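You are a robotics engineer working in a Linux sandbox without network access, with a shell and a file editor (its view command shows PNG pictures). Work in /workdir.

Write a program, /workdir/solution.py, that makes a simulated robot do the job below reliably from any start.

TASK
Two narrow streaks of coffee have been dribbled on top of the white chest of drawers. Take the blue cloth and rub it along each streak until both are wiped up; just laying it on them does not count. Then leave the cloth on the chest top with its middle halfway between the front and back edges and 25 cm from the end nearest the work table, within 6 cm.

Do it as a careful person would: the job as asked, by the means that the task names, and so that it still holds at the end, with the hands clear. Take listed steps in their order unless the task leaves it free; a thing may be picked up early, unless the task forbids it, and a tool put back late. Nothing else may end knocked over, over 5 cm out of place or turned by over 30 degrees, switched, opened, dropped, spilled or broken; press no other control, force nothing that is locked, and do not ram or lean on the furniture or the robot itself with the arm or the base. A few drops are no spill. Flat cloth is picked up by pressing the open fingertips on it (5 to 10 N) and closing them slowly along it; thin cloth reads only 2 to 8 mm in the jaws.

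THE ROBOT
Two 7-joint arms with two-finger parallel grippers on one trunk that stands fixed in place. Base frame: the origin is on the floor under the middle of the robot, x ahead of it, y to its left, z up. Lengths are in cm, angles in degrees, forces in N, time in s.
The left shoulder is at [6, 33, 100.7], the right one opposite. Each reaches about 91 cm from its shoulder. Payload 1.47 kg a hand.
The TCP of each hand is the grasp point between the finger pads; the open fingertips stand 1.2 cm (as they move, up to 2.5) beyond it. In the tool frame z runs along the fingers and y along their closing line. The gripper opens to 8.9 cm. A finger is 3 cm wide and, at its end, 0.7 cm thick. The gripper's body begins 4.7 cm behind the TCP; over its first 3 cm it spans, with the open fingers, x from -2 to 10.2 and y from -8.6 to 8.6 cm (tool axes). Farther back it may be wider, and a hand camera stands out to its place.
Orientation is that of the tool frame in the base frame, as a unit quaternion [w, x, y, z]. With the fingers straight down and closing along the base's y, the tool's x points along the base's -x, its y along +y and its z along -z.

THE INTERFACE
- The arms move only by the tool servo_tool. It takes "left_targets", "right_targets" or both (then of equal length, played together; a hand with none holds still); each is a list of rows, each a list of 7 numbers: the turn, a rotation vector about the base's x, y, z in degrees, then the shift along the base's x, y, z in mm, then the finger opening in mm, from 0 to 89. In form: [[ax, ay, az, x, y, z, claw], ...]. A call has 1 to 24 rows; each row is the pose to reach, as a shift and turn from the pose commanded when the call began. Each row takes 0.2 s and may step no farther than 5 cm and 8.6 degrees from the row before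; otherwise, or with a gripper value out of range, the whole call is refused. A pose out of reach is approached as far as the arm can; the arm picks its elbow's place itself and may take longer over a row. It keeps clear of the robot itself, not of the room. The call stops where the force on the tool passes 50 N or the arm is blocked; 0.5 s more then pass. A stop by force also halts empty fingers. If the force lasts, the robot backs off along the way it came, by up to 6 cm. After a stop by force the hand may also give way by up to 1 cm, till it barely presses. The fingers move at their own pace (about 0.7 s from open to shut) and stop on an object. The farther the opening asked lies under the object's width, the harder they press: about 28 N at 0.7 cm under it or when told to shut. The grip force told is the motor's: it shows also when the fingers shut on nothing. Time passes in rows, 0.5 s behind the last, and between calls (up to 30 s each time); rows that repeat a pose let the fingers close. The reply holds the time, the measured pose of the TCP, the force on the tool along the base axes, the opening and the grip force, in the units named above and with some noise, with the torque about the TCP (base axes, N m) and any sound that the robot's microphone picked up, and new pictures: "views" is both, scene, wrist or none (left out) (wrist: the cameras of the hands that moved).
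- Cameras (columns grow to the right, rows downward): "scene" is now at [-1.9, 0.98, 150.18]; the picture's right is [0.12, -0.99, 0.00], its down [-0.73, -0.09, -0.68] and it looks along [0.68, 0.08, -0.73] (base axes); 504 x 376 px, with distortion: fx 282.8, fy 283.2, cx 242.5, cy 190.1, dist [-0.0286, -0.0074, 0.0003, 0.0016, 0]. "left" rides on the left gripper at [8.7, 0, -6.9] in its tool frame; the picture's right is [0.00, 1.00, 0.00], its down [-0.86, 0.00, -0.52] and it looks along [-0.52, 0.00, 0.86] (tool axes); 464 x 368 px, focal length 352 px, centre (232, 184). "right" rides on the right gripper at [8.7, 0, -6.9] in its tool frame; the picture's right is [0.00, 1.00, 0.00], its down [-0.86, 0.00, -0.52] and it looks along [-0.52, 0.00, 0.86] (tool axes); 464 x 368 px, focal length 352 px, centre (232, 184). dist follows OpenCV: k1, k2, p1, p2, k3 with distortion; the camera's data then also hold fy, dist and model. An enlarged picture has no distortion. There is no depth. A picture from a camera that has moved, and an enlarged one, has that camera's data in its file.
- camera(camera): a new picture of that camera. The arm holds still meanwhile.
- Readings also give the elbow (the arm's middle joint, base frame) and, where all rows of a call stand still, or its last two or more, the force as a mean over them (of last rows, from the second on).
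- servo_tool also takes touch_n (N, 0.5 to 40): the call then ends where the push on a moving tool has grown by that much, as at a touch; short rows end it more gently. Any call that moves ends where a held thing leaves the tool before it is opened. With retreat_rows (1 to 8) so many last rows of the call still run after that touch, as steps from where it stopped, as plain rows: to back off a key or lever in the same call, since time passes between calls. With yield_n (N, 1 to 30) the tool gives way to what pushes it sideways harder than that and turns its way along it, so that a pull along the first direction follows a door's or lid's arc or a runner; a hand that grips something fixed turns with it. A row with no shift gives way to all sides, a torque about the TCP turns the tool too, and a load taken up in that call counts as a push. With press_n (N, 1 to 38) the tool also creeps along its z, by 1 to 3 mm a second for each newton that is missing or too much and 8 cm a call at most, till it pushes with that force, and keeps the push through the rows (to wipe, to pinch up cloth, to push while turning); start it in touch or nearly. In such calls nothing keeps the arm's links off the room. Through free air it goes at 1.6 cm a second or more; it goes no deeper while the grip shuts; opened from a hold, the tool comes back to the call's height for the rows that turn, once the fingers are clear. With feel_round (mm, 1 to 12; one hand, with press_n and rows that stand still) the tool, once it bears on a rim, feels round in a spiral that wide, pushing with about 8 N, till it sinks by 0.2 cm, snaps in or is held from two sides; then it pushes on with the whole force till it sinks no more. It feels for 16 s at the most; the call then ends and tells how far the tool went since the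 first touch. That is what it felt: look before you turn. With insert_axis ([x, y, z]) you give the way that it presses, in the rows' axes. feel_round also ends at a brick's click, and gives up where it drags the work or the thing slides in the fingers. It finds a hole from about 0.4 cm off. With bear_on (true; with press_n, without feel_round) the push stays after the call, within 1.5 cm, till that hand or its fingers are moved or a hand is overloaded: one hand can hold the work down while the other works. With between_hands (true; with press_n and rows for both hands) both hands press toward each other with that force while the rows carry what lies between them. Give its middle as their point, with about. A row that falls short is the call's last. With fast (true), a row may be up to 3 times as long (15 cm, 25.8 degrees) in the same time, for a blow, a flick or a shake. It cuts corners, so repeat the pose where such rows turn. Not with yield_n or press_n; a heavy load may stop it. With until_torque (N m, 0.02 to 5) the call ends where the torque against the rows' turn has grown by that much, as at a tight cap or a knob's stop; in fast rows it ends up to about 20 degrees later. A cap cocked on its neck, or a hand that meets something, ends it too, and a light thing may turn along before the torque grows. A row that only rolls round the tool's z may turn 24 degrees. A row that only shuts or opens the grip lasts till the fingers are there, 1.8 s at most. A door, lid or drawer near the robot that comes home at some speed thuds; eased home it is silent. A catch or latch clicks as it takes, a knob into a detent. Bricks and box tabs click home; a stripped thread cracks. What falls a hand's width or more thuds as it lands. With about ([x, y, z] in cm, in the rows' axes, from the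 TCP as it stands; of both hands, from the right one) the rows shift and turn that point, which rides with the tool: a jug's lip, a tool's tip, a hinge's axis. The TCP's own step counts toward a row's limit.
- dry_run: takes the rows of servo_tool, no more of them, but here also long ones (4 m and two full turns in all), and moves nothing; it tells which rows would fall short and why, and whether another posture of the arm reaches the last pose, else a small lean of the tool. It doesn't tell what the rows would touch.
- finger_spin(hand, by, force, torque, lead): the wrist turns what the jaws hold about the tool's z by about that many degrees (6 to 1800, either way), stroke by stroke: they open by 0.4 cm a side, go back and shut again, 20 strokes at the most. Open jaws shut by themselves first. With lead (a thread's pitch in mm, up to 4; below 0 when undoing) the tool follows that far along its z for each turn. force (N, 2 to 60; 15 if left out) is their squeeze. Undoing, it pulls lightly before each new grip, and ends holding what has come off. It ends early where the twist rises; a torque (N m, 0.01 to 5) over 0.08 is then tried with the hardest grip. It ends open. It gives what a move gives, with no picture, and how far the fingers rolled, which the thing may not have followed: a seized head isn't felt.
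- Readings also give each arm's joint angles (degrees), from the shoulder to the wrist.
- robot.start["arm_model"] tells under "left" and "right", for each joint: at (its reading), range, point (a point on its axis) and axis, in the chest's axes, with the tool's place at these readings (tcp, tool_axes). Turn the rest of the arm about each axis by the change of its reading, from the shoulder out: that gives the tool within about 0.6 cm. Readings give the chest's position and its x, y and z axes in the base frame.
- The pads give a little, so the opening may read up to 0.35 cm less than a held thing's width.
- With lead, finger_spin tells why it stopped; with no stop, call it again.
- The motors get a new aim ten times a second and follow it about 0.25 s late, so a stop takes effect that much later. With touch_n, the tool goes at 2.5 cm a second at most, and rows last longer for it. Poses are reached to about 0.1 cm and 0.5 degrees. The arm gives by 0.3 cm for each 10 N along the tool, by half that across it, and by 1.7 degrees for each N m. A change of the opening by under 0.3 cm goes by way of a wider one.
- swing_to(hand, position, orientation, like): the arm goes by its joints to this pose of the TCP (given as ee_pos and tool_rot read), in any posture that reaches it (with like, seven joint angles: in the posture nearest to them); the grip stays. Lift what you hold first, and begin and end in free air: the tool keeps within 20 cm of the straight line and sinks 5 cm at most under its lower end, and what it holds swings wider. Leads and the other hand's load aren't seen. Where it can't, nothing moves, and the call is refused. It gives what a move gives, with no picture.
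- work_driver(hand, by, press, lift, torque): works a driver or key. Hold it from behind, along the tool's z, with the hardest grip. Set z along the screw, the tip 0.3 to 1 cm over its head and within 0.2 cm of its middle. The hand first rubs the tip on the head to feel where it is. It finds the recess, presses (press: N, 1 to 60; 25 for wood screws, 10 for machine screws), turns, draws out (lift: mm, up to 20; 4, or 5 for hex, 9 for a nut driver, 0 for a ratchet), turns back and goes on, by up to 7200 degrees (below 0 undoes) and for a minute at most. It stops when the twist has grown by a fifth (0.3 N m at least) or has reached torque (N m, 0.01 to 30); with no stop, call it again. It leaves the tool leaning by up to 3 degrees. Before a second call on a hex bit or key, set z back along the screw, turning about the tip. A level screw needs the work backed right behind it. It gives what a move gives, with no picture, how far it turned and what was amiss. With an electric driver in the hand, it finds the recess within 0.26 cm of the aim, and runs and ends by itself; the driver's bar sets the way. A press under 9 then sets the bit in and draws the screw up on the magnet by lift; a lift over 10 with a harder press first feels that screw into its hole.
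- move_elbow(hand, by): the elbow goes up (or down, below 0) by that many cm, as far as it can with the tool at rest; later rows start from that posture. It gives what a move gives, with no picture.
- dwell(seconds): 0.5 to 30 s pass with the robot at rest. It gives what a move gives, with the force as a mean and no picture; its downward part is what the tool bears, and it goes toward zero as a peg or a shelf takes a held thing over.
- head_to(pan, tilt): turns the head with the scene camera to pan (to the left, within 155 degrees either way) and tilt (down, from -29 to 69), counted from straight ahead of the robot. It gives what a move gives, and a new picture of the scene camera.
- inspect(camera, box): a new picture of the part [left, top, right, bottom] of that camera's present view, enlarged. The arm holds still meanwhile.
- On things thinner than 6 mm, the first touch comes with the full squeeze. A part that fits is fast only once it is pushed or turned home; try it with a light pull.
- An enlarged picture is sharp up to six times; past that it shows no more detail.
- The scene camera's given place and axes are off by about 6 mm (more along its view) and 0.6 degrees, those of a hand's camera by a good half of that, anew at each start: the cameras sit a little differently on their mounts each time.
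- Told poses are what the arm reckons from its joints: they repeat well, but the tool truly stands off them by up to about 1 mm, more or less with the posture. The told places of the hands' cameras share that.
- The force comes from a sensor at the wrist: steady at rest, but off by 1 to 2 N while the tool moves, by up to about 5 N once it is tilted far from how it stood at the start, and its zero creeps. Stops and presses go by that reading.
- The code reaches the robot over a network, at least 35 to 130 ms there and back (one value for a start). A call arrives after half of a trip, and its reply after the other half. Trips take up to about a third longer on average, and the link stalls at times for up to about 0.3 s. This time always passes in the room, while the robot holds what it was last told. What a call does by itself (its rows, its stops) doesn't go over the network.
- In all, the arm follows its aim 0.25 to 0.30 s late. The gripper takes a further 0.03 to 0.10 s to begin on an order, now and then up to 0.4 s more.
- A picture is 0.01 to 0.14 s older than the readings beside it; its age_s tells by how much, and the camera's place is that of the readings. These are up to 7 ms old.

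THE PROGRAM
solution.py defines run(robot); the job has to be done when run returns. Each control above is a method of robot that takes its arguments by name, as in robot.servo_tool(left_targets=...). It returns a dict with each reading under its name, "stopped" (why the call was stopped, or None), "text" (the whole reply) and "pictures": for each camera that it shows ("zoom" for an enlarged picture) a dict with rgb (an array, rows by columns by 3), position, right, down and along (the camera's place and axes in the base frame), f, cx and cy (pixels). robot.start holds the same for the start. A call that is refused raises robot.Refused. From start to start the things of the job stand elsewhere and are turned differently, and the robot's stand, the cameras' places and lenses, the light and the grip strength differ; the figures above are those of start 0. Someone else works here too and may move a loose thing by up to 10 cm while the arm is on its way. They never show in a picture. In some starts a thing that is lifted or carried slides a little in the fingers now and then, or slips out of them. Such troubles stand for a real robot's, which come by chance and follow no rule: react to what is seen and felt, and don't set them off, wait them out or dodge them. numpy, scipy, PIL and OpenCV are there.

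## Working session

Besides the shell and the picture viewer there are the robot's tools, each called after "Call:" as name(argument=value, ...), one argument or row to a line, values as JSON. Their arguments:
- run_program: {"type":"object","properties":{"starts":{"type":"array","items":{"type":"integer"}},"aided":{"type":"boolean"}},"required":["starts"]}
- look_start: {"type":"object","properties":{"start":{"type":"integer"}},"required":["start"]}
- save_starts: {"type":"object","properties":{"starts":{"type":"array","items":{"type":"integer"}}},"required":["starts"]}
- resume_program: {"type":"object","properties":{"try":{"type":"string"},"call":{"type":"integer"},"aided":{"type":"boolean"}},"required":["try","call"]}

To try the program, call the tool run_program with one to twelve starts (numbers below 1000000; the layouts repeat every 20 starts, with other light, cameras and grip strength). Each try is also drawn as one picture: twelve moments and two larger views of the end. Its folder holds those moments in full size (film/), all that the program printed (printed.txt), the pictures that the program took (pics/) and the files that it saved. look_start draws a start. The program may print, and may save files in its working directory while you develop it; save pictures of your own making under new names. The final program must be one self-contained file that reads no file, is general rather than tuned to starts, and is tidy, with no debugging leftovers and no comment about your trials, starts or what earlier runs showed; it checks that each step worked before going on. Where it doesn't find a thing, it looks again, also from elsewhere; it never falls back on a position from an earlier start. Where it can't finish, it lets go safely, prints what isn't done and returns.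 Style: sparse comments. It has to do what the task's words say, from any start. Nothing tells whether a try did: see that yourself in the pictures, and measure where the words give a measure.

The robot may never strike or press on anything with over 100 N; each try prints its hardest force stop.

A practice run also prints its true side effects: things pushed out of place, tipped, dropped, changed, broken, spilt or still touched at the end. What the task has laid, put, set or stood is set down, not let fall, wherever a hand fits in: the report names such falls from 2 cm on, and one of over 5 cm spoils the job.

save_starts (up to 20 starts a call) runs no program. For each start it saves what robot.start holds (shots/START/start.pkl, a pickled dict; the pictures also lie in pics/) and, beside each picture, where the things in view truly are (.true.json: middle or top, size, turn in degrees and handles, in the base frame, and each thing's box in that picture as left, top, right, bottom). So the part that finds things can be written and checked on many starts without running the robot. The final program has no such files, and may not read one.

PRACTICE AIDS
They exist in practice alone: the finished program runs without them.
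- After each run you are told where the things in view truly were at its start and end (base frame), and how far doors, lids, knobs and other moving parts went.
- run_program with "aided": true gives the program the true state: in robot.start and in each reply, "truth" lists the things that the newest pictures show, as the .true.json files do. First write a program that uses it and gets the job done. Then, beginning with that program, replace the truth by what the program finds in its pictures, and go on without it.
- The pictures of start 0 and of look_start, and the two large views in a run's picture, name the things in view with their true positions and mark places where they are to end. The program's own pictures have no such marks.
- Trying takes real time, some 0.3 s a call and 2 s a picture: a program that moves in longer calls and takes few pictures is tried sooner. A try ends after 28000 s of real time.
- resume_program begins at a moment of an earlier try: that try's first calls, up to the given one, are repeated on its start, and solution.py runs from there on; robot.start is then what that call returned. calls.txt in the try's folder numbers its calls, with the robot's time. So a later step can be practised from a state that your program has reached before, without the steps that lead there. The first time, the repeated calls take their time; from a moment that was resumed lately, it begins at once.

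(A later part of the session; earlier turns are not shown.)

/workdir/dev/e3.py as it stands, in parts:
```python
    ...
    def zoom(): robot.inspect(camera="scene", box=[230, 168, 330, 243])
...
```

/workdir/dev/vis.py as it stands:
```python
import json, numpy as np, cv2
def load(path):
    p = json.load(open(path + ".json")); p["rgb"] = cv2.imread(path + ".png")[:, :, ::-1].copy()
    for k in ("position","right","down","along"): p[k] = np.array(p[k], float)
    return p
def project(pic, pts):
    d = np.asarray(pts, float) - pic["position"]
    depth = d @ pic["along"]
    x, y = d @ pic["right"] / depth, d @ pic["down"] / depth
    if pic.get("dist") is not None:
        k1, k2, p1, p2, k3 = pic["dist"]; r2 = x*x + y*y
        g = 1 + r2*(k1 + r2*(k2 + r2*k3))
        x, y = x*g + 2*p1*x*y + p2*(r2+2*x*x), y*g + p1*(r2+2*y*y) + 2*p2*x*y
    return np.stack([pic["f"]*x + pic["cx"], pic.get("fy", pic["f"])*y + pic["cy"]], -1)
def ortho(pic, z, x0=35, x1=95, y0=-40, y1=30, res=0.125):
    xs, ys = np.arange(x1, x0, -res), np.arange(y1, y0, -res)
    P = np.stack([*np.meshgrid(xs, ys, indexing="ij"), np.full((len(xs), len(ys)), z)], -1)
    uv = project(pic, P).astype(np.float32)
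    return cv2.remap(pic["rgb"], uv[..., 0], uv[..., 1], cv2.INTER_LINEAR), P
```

View /workdir/view/a.png

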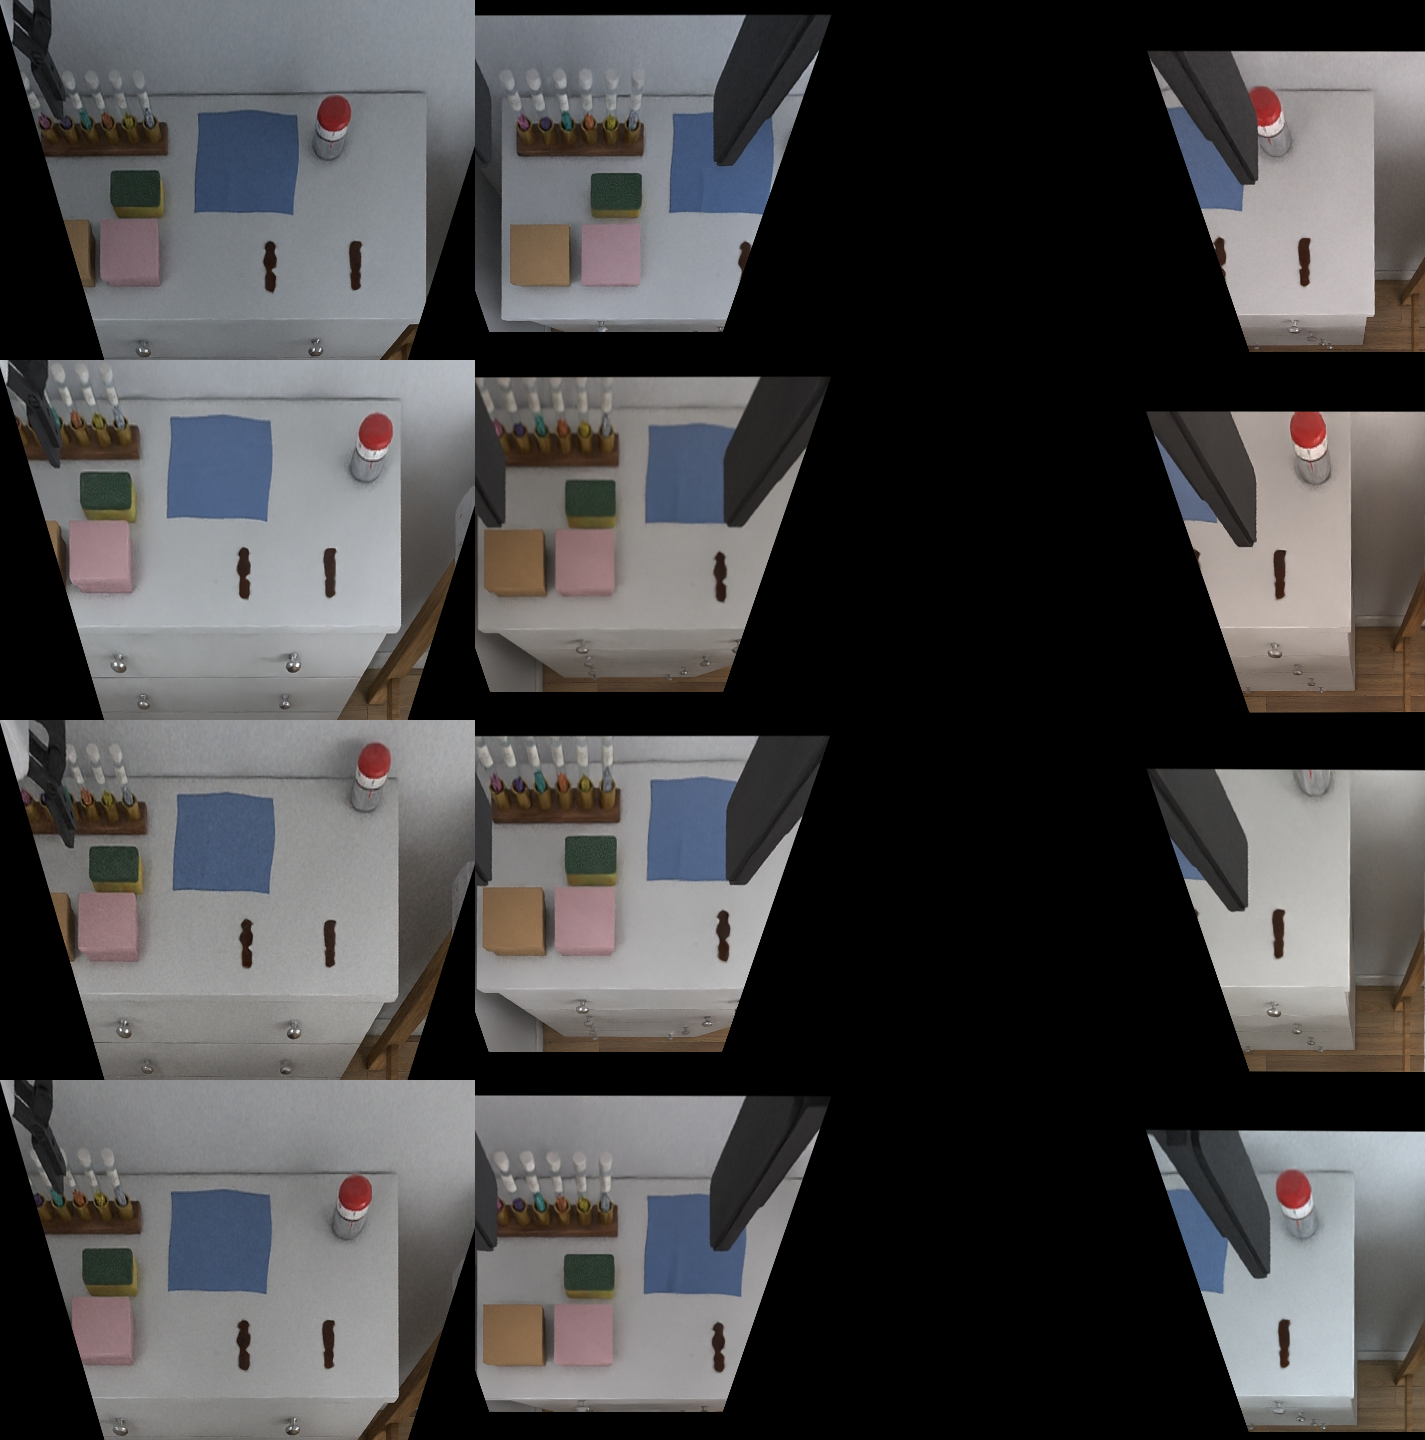

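```bash
cd /workdir; cat > dev/see.py <<'EOF'
"""Wipe two streaks of coffee off the chest of drawers with the blue cloth, then lay the cloth down."""
from dataclasses import dataclass

import cv2
import numpy as np
from scipy import ndimage
from scipy.signal import find_peaks
from scipy.spatial.transform import Rotation

FROM_END = 25.0      # cm from the end by the work table, which is on the robot's right, to the cloth's place
CELL = 0.25          # cm per cell of a top view


class GiveUp(Exception):
    pass


# ---------------------------------------------------------------- seeing

def project(pic, points):
    """Pixels of base-frame points; far outside the picture where they can't be seen."""
    rel = np.asarray(points, float) - pic["position"]
    depth = np.maximum(rel @ pic["along"], 1e-3)
    x, y = np.clip(rel @ pic["right"] / depth, -1.6, 1.6), np.clip(rel @ pic["down"] / depth, -1.6, 1.6)
    if pic.get("dist") is not None:
        k1, k2, p1, p2, k3 = pic["dist"]
        r2 = x * x + y * y
        gain = 1 + r2 * (k1 + r2 * (k2 + r2 * k3))
        x, y = (x * gain + 2 * p1 * x * y + p2 * (r2 + 2 * x * x),
                y * gain + 2 * p2 * x * y + p1 * (r2 + 2 * y * y))
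    return np.stack([pic["f"] * x + pic["cx"], pic.get("fy", pic["f"]) * y + pic["cy"]], -1)


def grid(centre, half, yaw=0.0, cell=CELL):
    """Base-frame xy of a square grid; its first index runs along yaw, its second to the left of that."""
    steps = np.arange(-half, half + cell / 2, cell)
    ahead, left = np.array([np.cos(yaw), np.sin(yaw)]), np.array([-np.sin(yaw), np.cos(yaw)])
    return np.asarray(centre)[:2] + steps[:, None, None] * ahead + steps[None, :, None] * left


def resample(pic, image, xy, z):
    """An image in the picture's pixels, laid on the level plane z; also where the picture covers it."""
    uv = project(pic, np.dstack([xy, np.full(xy.shape[:2], z)])).astype(np.float32)
    rows, cols = image.shape[:2]
    covered = (uv[..., 0] > 1) & (uv[..., 0] < cols - 2) & (uv[..., 1] > 1) & (uv[..., 1] < rows - 2)
    return cv2.remap(image.astype(np.float32), uv[..., 0], uv[..., 1], cv2.INTER_LINEAR), covered


def balanced(pic, white=None):
    """The picture's colours, scaled so that its white surfaces read 1."""
    rgb = cv2.GaussianBlur(pic["rgb"].astype(np.float32), (0, 0), 0.7) + 2
    return rgb / (white_of(pic) if white is None else white)


def white_of(pic):
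    rgb = pic["rgb"][::2, ::2].reshape(-1, 3).astype(np.float32) + 2
    pale = rgb[(rgb.min(1) > 0.72 * rgb.max(1)) & (rgb.mean(1) > 0.45 * np.percentile(rgb.mean(1), 95))]
    if len(pale) < 50:
        return np.full(3, 170, np.float32)
    return np.median(pale[pale.mean(1) >= np.percentile(pale.mean(1), 40)], 0)


def is_blue(rgb):
    r, g, b = np.moveaxis(rgb, -1, 0)
    return (b > 1.3 * r) & (b > 1.1 * g) & (g > 1.03 * r) & (b > 0.18)


def is_coffee(rgb):
    r, g, b = np.moveaxis(rgb, -1, 0)
    return (r > 1.2 * g) & (r > 1.28 * b) & (g > 0.85 * b) & (g < 0.42)


def is_plain(rgb):
    return (rgb.min(-1) > 0.86 * rgb.max(-1)) & (rgb.mean(-1) > 0.45)


def blobs(mask, least):
    labels, count = ndimage.label(mask, np.ones((3, 3)))
    sizes = np.bincount(labels.ravel(), minlength=count + 1)
    return [labels == i for i in np.argsort(-sizes) if i and sizes[i] >= least]


def grown(mask, cells):
    return cv2.dilate(mask.astype(np.uint8), cv2.getStructuringElement(cv2.MORPH_ELLIPSE, (2 * cells + 1,) * 2)) > 0


def coffee_on_white(pic):
    """Pixels of dark brown patches that have plain white all round them."""
    rgb = balanced(pic)
    coffee, plain = is_coffee(rgb), is_plain(rgb)
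    found = np.zeros(coffee.shape, bool)
    for blob in blobs(grown(coffee, 2), 50):
        rim = grown(blob, 5) & ~grown(blob, 2)
        if not (blob[[0, -1]].any() or blob[:, [0, -1]].any()) and plain[rim].mean() > 0.9:
            found |= blob & (rgb.mean(-1) < 0.6 * np.median(rgb[rim]))
    return found


@dataclass
class Patch:
    """A stretch to be wiped, from its end near the robot to its far end."""
    near: np.ndarray
    far: np.ndarray
    width: float

    @classmethod
    def around(cls, points, axis=None):
        middle = points.mean(0)
        if axis is None:
            axis = np.linalg.eigh(np.cov(points.T))[1][:, 1]
        axis = axis if axis @ middle > 0 else -axis
        across = np.array([-axis[1], axis[0]])
        along, side = (points - middle) @ axis, (points - middle) @ across
        middle = middle + across * (side.min() + side.max()) / 2
        return cls(middle + axis * (along.min() - CELL), middle + axis * (along.max() + CELL), np.ptp(side))

    @property
    def middle(self):
        return (self.near + self.far) / 2

    @property
    def length(self):
        return np.linalg.norm(self.far - self.near)

    @property
    def axis(self):
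        return (self.far - self.near) / self.length

    def shifted(self, by):
        return Patch(self.near + by, self.far + by, self.width)


AHEAD = (60.0, 0.0)  # middle of what the arms can reach


def find_streaks(pic, z):
    xy = grid(AHEAD, 50)
    mask = resample(pic, coffee_on_white(pic), xy, z)[0] > 0.5
    patches = [Patch.around(xy[blob & mask]) for blob in blobs(grown(mask, 3), 15 / CELL ** 2)]
    return [p for p in patches if 4 < p.length < 30 and p.width < min(5.0, 0.6 * p.length)]


def find_height(pics):
    """Height of the level plane on which the cameras agree about the coffee and the cloth."""
    xy = grid(AHEAD, 50, cell=0.5)
    marks = []
    for pic in pics:
        rgb = balanced(pic)
        marks.append(np.dstack([coffee_on_white(pic), is_blue(rgb), is_plain(rgb)]))
    heights, scores = np.arange(60.0, 105.0, 0.5), []
    for z in heights:
        views = [cv2.GaussianBlur(resample(pic, mark, xy, z)[0], (0, 0), 1.5) for pic, mark in zip(pics, marks)]
        agreement = np.zeros(2)
        for i, a in enumerate(views):
            for b in views[:i]:
                both = (a[..., :2] * b[..., :2]).sum((0, 1))
                one = (a[..., :2] * b[..., 2:] + b[..., :2] * a[..., 2:]).sum((0, 1))
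                agreement += both / (both + 0.5 * one + 10)
        scores.append(agreement.sum())
    best = int(np.argmax(scores))
    return heights[best] if scores[best] > 0.8 and 0 < best < len(heights) - 1 else None
EOF
cat > dev/t1.py <<'EOF'
import sys,glob,time,pickle; sys.path.insert(0,'dev')
from vis import load
from see import *
np.set_printoptions(precision=1,suppress=True)
for s in [1,2,3,4,5,9,11,12,13,15,19,27]:
    fs=sorted(glob.glob(f"runs/005_start{s}/pics/*.png"))
    P={k:load([f for f in fs if k in f][-1][:-4]) for k in ("zoom","left","right","scene")}
    t=time.time(); z=find_height([P[k] for k in ("scene","left","right")]); z2=find_height([P[k] for k in ("zoom","left","right")])
    print(s,z,z2,round(time.time()-t,1),*[k[0]+str([f"{p.middle} {p.length:.1f} {p.width:.1f}" for p in find_streaks(P[k],85)]) for k in P])
for s in range(20):
    P=pickle.load(open(f"shots/{s}/start.pkl","rb"))["pictures"]
    print(s,find_height(list(P.values())),[len(find_streaks(p,85)) for p in P.values()],end="; ")
EOF
python3 dev/t1.py
```

```text
1 85.5 85.5 2.1 z['[46.7 -3.8] 10.5 2.5', '[ 47. -21.] 10.0 2.5'] l[] r['[ 47.7 -20.8] 10.0 2.5'] s['[46.8 -3.9] 10.5 2.3', '[ 47.1 -20.9] 9.8 2.3']
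2 85.5 85.5 2.1 z['[57.4  1.3] 10.8 2.3', '[ 57.5 -15.9] 10.0 2.3'] l['[56.6  1. ] 10.3 2.5'] r['[ 57.3 -15.9] 10.0 2.3'] s['[57.6  1.4] 10.3 2.3', '[ 57.6 -15.8] 10.3 2.0']
3 84.5 84.5 2.2 z['[57.5  1.8] 10.0 2.3', '[ 57.5 -15.1] 10.0 2.3'] l['[56.4  1.4] 10.3 2.3'] r['[ 57.6 -15.6] 10.3 2.3'] s['[57.6  1.9] 10.3 2.3', '[ 57.8 -14.9] 9.5 2.3']
4 86.0 86.0 2.2 z['[52.6 -3.5] 10.3 2.5', '[ 52.5 -20.4] 10.0 2.3'] l[] r['[ 52.4 -21.2] 10.2 2.3'] s['[52.7 -3.4] 10.0 2.3', '[ 52.8 -20.4] 10.0 2.3']
5 85.5 85.0 2.1 z['[52.2  0.5] 10.5 2.5', '[ 52.6 -16.8] 10.3 2.5'] l['[51.6  1. ] 10.3 2.5'] r['[ 52.5 -15.7] 10.0 2.5'] s['[52.4  0.6] 10.3 2.3', '[ 52.8 -16.7] 9.5 2.3']
9 85.0 85.0 2.1 z['[52.  0.] 10.5 2.5', '[ 51.9 -16.9] 9.8 2.3'] l['[51.9  0.6] 10.3 2.3'] r['[ 52.5 -15.6] 10.0 2.3'] s['[ 52.1 -16.8] 9.8 2.5', '[51.9  0. ] 10.3 2.1']
11 84.5 84.5 2.1 z['[46.2  1.2] 10.0 2.5', '[ 46.4 -15.4] 9.8 2.3'] l['[46.6  1.2] 10.3 2.5'] r['[ 46.8 -16.4] 10.0 2.3'] s['[46.3  1.4] 10.5 2.3', '[ 46.6 -15.4] 9.8 2.3']
12 84.5 84.5 2.2 z['[59.4  0.5] 10.7 2.5', '[ 59.4 -16.9] 10.3 2.3'] l['[56.9  1.2] 10.3 2.5'] r['[ 57.3 -16.3] 10.0 2.5'] s['[59.5  0.7] 10.5 2.5', '[ 59.5 -16.7] 10.5 2.3']
13 85.5 85.0 2.1 z['[55.4  1. ] 10.3 2.5', '[ 55.4 -15.9] 9.8 2.3'] l['[56.9  0.5] 10.3 2.5'] r['[ 57.4 -15.7] 10.3 2.3'] s['[ 55.5 -15.7] 10.0 2.3', '[55.5  1. ] 10.0 2.0']
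15 84.5 84.5 2.1 z['[47.1  1.4] 10.3 2.8', '[ 47.3 -15.6] 10.0 2.3'] l['[46.6  1.5] 10.3 2.5'] r['[ 47.4 -16.6] 9.8 2.3'] s['[47.   1.5] 10.5 2.0', '[ 47.2 -15.4] 10.0 2.3']
19 85.0 85.0 2.2 z['[ 57.9 -15.9] 10.3 2.3', '[57.7  1.1] 10.5 2.3'] l['[57.4  1.2] 10.3 2.5'] r['[ 57.1 -15.9] 10.2 2.3'] s['[57.9  1.3] 10.3 2.1', '[ 58.1 -15.8] 9.8 2.5']
27 83.5 83.5 2.1 z['[57.7  2. ] 10.5 2.5', '[ 58.  -15.3] 10.5 2.5'] l['[56.6  2. ] 10.3 2.5'] r['[ 57.5 -15.6] 10.0 2.3'] s['[57.9  2.2] 10.8 2.5', '[ 58.1 -15. ] 10.3 2.5']
0 85.0 [2, 1, 1]; 1 85.5 [2, 1, 1]; 2 85.0 [2, 1, 1]; 3 85.0 [1, 2, 1]; 4 84.5 [3, 2, 1]; 5 86.5 [2, 1, 1]; 6 84.5 [2, 2, 1]; 7 85.5 [2, 1, 1]; 8 84.5 [2, 2, 1]; 9 86.0 [2, 2, 1]; 10 84.0 [2, 1, 1]; 11 84.5 [2, 1, 1]; 12 84.5 [2, 1, 1]; 13 85.5 [2, 1, 1]; 14 85.0 [2, 1, 1]; 15 83.5 [2, 2, 1]; 16 85.0 [2, 1, 1]; 17 84.5 [2, 1, 1]; 18 85.0 [2, 2, 1]; 19 83.5 [2, 1, 0]; 
```

```bash
cd /workdir; cat >> dev/see.py <<'EOF'


@dataclass
class Top:
    """The chest top, as distances from a point on it: back and front along inward, the end along rightward."""
    origin: np.ndarray
    yaw: float
    front: float
    back: float
    end: float

    @property
    def inward(self):
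        return np.array([np.cos(self.yaw), np.sin(self.yaw)])

    @property
    def rightward(self):
        return np.array([np.sin(self.yaw), -np.cos(self.yaw)])

    @property
    def cloth_place(self):
        return self.origin + self.inward * (self.front + self.back) / 2 + self.rightward * (self.end - FROM_END)

    def margin(self, xy):
        """How far points lie inside the front, back and end edges."""
        u, v = (xy - self.origin) @ self.inward, (xy - self.origin) @ self.rightward
        return np.minimum(np.minimum(u - self.front, self.back - u), self.end - v)


def edge_profile(shade, usable):
    """Step in brightness from each row of a top view to the next, where most of the row shares it."""
    slope = ndimage.gaussian_filter(shade, (1.2, 4), order=(1, 0))
    profile = np.zeros(len(slope))
    for i, (row, ok) in enumerate(zip(slope, usable)):
        if ok.sum() * CELL > 8:
            profile[i] = np.median(row[ok])
    return profile
EOF
cat > dev/t2.py <<'EOF'
import sys,glob,time,pickle; sys.path.insert(0,'dev')
from vis import load
from see import *
np.set_printoptions(precision=1,suppress=True)
out=[]
for s in [1,2,3,4,5,9,11,12,13,15,19,27]:
    fs=sorted(glob.glob(f"runs/005_start{s}/pics/*.png"))
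    pic=load([f for f in fs if "zoom" in f][-1][:-4])
    o=np.mean([p.middle for p in find_streaks(pic,85)],0)
    rgb=balanced(pic); xy=grid(o,50); v,cov=resample(pic,rgb,xy,85)
    col=(v.min(-1)<0.8*v.max(-1))|(v.mean(-1)<0.25)
    us=~grown(col|~cov,5); sh=np.log(v.mean(-1)+0.02)
    steps=np.arange(-50,50.1,CELL); band=np.abs(steps)<18
    pu=edge_profile(sh[:,band],us[:,band]); b2=(steps>-5)&(steps<25)
    pv=edge_profile(sh.T[:,b2],us.T[:,b2])
    im=np.full((130,1000,3),255,np.uint8)
    for k,(p,c) in enumerate(((pu,(255,0,0)),(pv,(0,0,255)))):
        pts=np.stack([(steps+50)*10,65-np.clip(p*3000,-64,64)],1).astype(np.int32); cv2.polylines(im,[pts],False,c,1)
    cv2.putText(im,str(s),(5,20),0,0.6,(0,0,0),2); out.append(im)
cv2.imwrite("view/a.png",np.vstack(out))
EOF
python3 dev/t2.py
```

```text
(no output)
```

View /workdir/view/a.png

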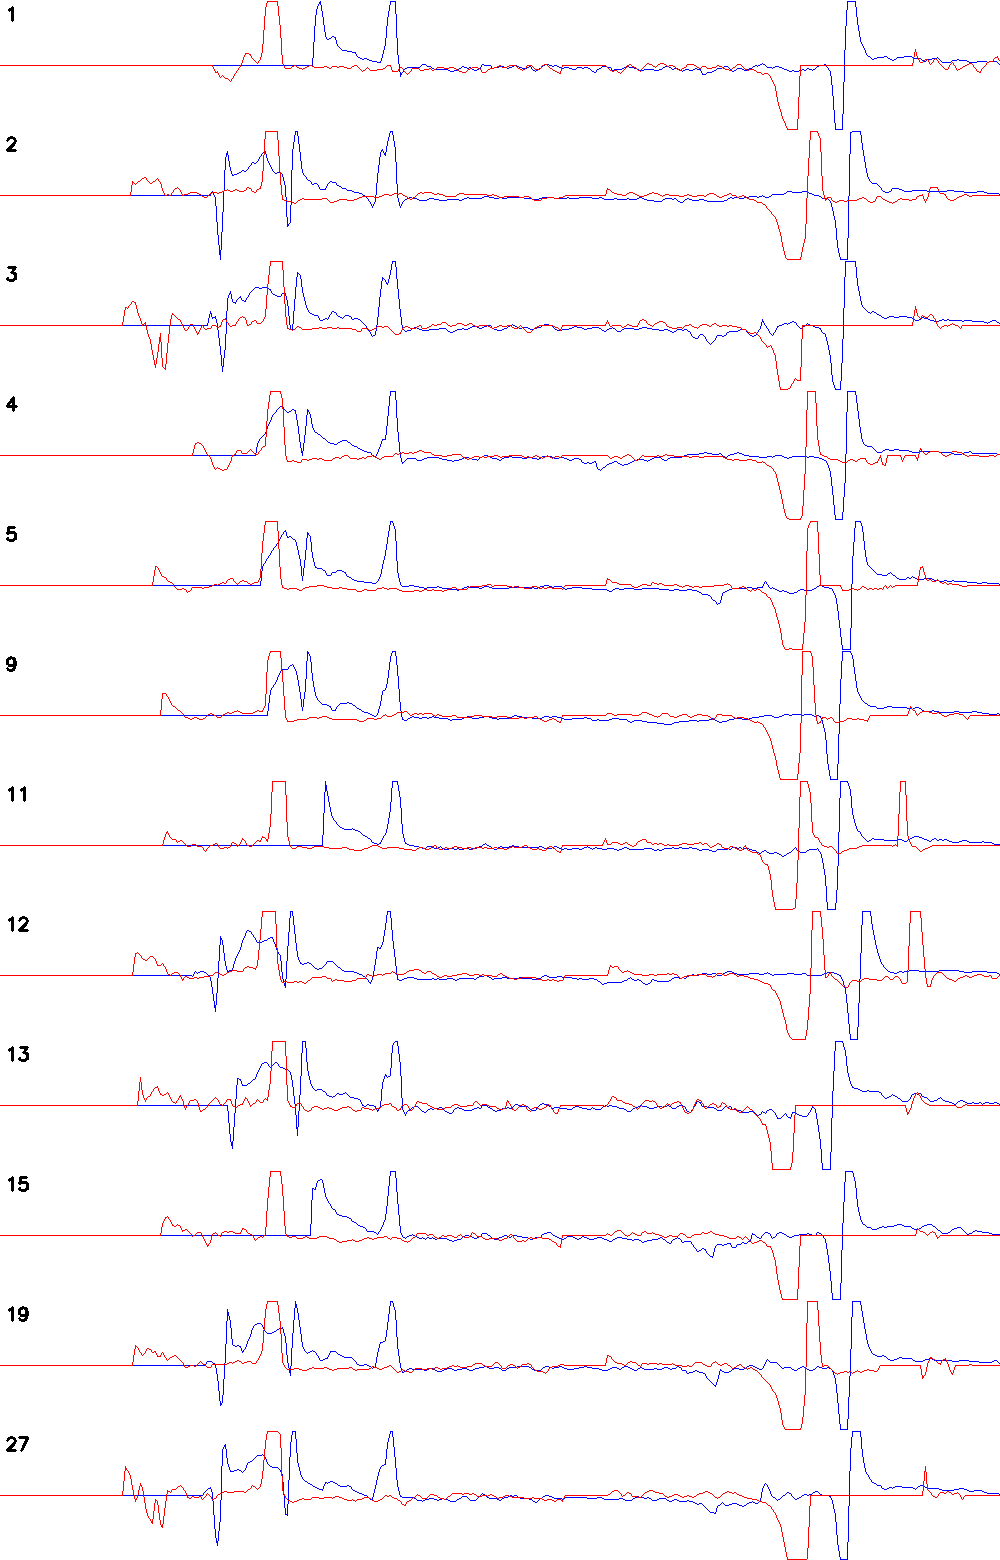

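```bash
cd /workdir; cat >> dev/see.py <<'EOF'


def find_top(pic, z, streaks):
    """The first long straight edges in front of, behind and to the right of the streaks."""
    origin = np.mean([s.middle for s in streaks], 0)
    steps = np.arange(-50, 50 + CELL / 2, CELL)
    along_chest, across_chest = np.abs(steps) < 18, (steps > -5) & (steps < 20)
    rgb = balanced(pic)

    def profiles(yaw):
        view, covered = resample(pic, rgb, grid(origin, 50, yaw), z)
        usable = ~grown((view.min(-1) < 0.8 * view.max(-1)) | (view.mean(-1) < 0.2) | ~covered, 5)
        shade = np.log(view.mean(-1) + 0.02)
        return (edge_profile(shade[:, along_chest], usable[:, along_chest]),
                edge_profile(shade.T[:, across_chest], usable.T[:, across_chest]))

    def sharpness(yaw):
        return sum((np.minimum(np.abs(p), 0.04) ** 2).sum() for p in profiles(yaw))

    yaw = max(np.radians(np.arange(-24, 25, 3)), key=sharpness)
    yaw = max(yaw + np.radians(np.arange(-2, 2.1, 1)), key=sharpness)
    inward, sideways = (steps[find_peaks(np.abs(p), height=0.01)[0]] for p in profiles(yaw))
    top = Top(origin, yaw, 0.0, 0.0, 0.0)
    ends = np.array([p for s in streaks for p in (s.near, s.far)]) - origin
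    fronts = inward[inward < (ends @ top.inward).min()]
    backs = inward[inward > max((ends @ top.inward).max(), fronts.max(initial=-50) + 30)]
    rights = -sideways[-sideways > (ends @ top.rightward).max() + 2]
    if not (len(fronts) and len(backs) and len(rights)):
        return None
    top.front, top.back, top.end = fronts.max(), backs.min(), rights.min()
    return top


@dataclass
class Cloth:
    cells: np.ndarray    # xy of the top-view cells that it covers
    whole: bool          # nothing hides its outline

    @property
    def middle(self):
        return self.cells.mean(0)

    @property
    def area(self):
        return len(self.cells) * CELL ** 2


def find_cloth(pic, z, top=None, white=None):
    rgb = balanced(pic, white)
    xy = grid(AHEAD, 50)
    view, covered = resample(pic, rgb, xy, z)
    blue = is_blue(view) & covered
    if top is not None:
        blue &= top.margin(xy) > -6
    found = blobs(grown(blue, 2), 40 / CELL ** 2)
    if not found:
        return None
    blob = ndimage.binary_erosion(ndimage.binary_fill_holes(found[0]), iterations=2)
    rim = grown(blob, 6) & ~grown(blob, 3)
    hidden = ~covered | (view.max(-1) < 0.4)
    return Cloth(xy[blob], hidden[rim].mean() < 0.1)
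EOF
cat > dev/t3.py <<'EOF'
import sys,glob,time,pickle,json; sys.path.insert(0,'dev')
from vis import load
from see import *
np.set_printoptions(precision=1,suppress=True)
def tr(s):
    th=json.load(open(f"shots/{s%20}/pics/000_scene.true.json"))["things"]+json.load(open(f"shots/{s%20}/pics/000_left.true.json"))["things"]
    return np.array([t for t in th if "chest top" in t["name"]][0]["top"][:2]), np.array([t for t in th if "cloth" in t["name"]][0]["centre"][:2])
for s in [1,2,3,4,5,9,11,12,13,15,19,27]:
    fs=sorted(glob.glob(f"runs/005_start{s}/pics/*.png"))
    P={k:load([f for f in fs if k in f][-1][:-4]) for k in ("zoom","left","right","scene")}
    c,cl=tr(s); o=[]
    for k in ("zoom","scene"):
        t=time.time(); top=find_top(P[k],85,find_streaks(P[k],85)); C=find_cloth(P[k],85,top)
        o.append(f"{k} {top and (top.cloth_place-c-[0,-14.4],round(np.degrees(top.yaw)),top.back-top.front)} cloth {C.middle-cl} {C.area:.0f} {C.whole} {time.time()-t:.1f}s")
    C=find_cloth(P["left"],85); print(s,*o,C.middle-cl,C.whole)
EOF
python3 dev/t3.py | sed 's/np.float64//g;s/array//g'
```

```text
1 zoom (([-0.4, -0.8]), 1, (45.0)) cloth [-0.2 -0. ] 398 True 1.1s scene (([-0.5, -0.8]), 1, (44.75)) cloth [-0.1  0. ] 387 True 1.1s [-1.6  0.5] False
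2 zoom (([ 0.2, -0.6]), 0, (45.5)) cloth [0.7 0.4] 404 True 1.1s scene (([ 0.4, -1.2]), -3, (44.25)) cloth [0.8 0.4] 385 True 1.1s [-0.5  1.9] False
3 zoom (([-0. ,  0.3]), 0, (44.5)) cloth [0.4 0.7] 387 True 1.0s scene (([-0.1,  0. ]), -2, (43.25)) cloth [0.6 0.9] 361 True 1.1s [-0.6  3.6] False
4 zoom (([ 0.2, -0.1]), 0, (44.75)) cloth [0.6 0.7] 397 True 1.0s scene (([ 0. , -0.2]), -1, (44.5)) cloth [0.8 0.9] 375 True 1.1s [-2.9  1.9] False
5 zoom (([ 0.4, -1.6]), 2, (45.5)) cloth [ 0.6 -0.4] 405 True 1.0s scene (([ 0.2, -1.9]), 0, (45.25)) cloth [ 0.7 -0.3] 387 True 1.1s [-0.8  1.3] False
9 zoom (([-0.7, -1.3]), 1, (43.75)) cloth [-0.4 -1.3] 384 True 1.0s scene (([-0.8, -1.6]), -1, (43.25)) cloth [-0.2 -1.2] 368 True 1.1s [-0.9  1.6] False
11 zoom (([-1.1,  0.3]), 1, (43.75)) cloth [-1.1  0.1] 378 True 1.0s scene (([-1.3, -0.1]), -1, (43.5)) cloth [-1.1  0.2] 366 True 1.1s [-1.1  1.4] False
12 zoom (([ 2.5, -2. ]), -1, (46.75)) cloth [ 3.3 -0.6] 418 True 1.1s scene (([ 3.6, -2.5]), -3, (47.5)) cloth [ 3.4 -0.5] 400 True 1.1s [-0.   3.1] False
13 zoom (([-2.5, -0.2]), -1, (43.25)) cloth [-2.3 -0.5] 371 True 1.0s scene (([-2.3,  0. ]), -4, (42.0)) cloth [-2.2 -0.4] 353 True 1.1s [0.4 1.5] False
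15 zoom (([-0.3, -0.4]), -1, (44.5)) cloth [-0.   0.3] 392 True 1.0s scene (([-0.4, -0.1]), 1, (44.0)) cloth [0.1 0.4] 377 True 1.1s [-1.6  1.5] False
19 zoom (([ 0.6, -1. ]), -1, (45.0)) cloth [1.1 0.2] 404 True 1.0s scene (([ 1.6, -1.1]), -2, (47.0)) cloth [1.2 0.3] 385 True 1.1s [0.3 2.7] False
27 zoom (([0.6, 0.2]), 1, (45.5)) cloth [1.  1.3] 405 True 1.0s scene None cloth [1.1 1.4] 389 True 1.1s [-0.5  4.8] False
```

```bash
cd /workdir; sed -i 's/np.minimum(np.abs(p), 0.04) \*\* 2).sum()/p ** 2).sum()/; s/sum((p \*\* 2).sum() for p in profiles(yaw))/sum((p ** 2).sum() for p in profiles(yaw))/' dev/see.py; grep -n "def sharpness" -A2 dev/see.py; python3 dev/t3.py | sed 's/np.float64//g;s/array//g' | cut -c1-50 | tr '\n' ';'; echo; cat > dev/t4.py <<'EOF'
import sys,glob,time,pickle,json; sys.path.insert(0,'dev')
from vis import load
from see import *
fs=sorted(glob.glob("runs/004_start0/pics/*zoom.png"))[-4:]+[f"runs/005_start{s}/pics/003_zoom.png" for s in (13,15,12,5)]
out=[]
for f in fs:
    pic=load(f[:-4]); xy=grid((55,-5),15); v,cov=resample(pic,balanced(pic),xy,85)
    y=np.log(v[...,1]/v[...,2]); y=cv2.GaussianBlur(y,(0,0),1.5); ok=cov&is_plain(v)
    y-=np.median(y[ok]); print(f,1.48*np.median(np.abs(y[ok])),np.percentile(y[ok],[99,99.9]))
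    im=cv2.applyColorMap(np.clip(y*2500+60,0,255).astype(np.uint8),cv2.COLORMAP_JET)[::-1,::-1]
    out.append(cv2.resize(np.vstack([im,np.clip(v[::-1,::-1,::-1]*180,0,255).astype(np.uint8)]),None,fx=1.5,fy=1.5))
cv2.imwrite("view/a.png",np.hstack(out))
EOF
python3 dev/t4.py
```

```text
215:    def sharpness(yaw):
216-        return sum((p ** 2).sum() for p in profiles(yaw))
217-
1 zoom (([-0.5, -0.8]), 0, (44.75)) cloth [-0.2 -0;2 zoom (([ 0.2, -0.6]), 0, (45.5)) cloth [0.7 0.4];3 zoom (([-0. ,  0.3]), 0, (44.5)) cloth [0.4 0.7];4 zoom (([0.1, 0.1]), 1, (44.75)) cloth [0.6 0.7] ;5 zoom (([ 0.4, -1.5]), 1, (45.5)) cloth [ 0.6 -0.;9 zoom (([-0.6, -1.5]), 0, (44.0)) cloth [-0.4 -1.;11 zoom (([-1.1,  0.3]), 1, (43.75)) cloth [-1.1  ;12 zoom (([ 2.5, -2. ]), -1, (46.75)) cloth [ 3.3 ;13 zoom (([-2.5, -0.3]), 0, (43.25)) cloth [-2.3 -;15 zoom (([-0.3, -0.2]), 0, (44.5)) cloth [-0.   0;19 zoom (([ 0.7, -0.8]), 0, (45.25)) cloth [1.1 0.;27 zoom (([ 0.6, -0. ]), 0, (45.5)) cloth [1.  1.3;
runs/004_start0/pics/041_zoom.png nan [nan nan]
runs/004_start0/pics/050_zoom.png nan [nan nan]
runs/004_start0/pics/060_zoom.png nan [nan nan]
runs/004_start0/pics/072_zoom.png nan [nan nan]
runs/005_start13/pics/003_zoom.png 0.0044043288 [0.04795546 0.0922528 ]
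runs/005_start15/pics/003_zoom.png 0.0030570065 [0.05131197 0.08933911]
runs/005_start12/pics/003_zoom.png 0.004578237 [0.04640693 0.09813995]
runs/005_start5/pics/003_zoom.png 0.0020477725 [0.05004154 0.08387893]/workdir/dev/t4.py:8: RuntimeWarning: invalid value encountered in divide
  y=np.log(v[...,1]/v[...,2]); y=cv2.GaussianBlur(y,(0,0),1.5); ok=cov&is_plain(v)
/workdir/dev/t4.py:10: RuntimeWarning: invalid value encountered in cast
  im=cv2.applyColorMap(np.clip(y*2500+60,0,255).astype(np.uint8),cv2.COLORMAP_JET)[::-1,::-1]
```

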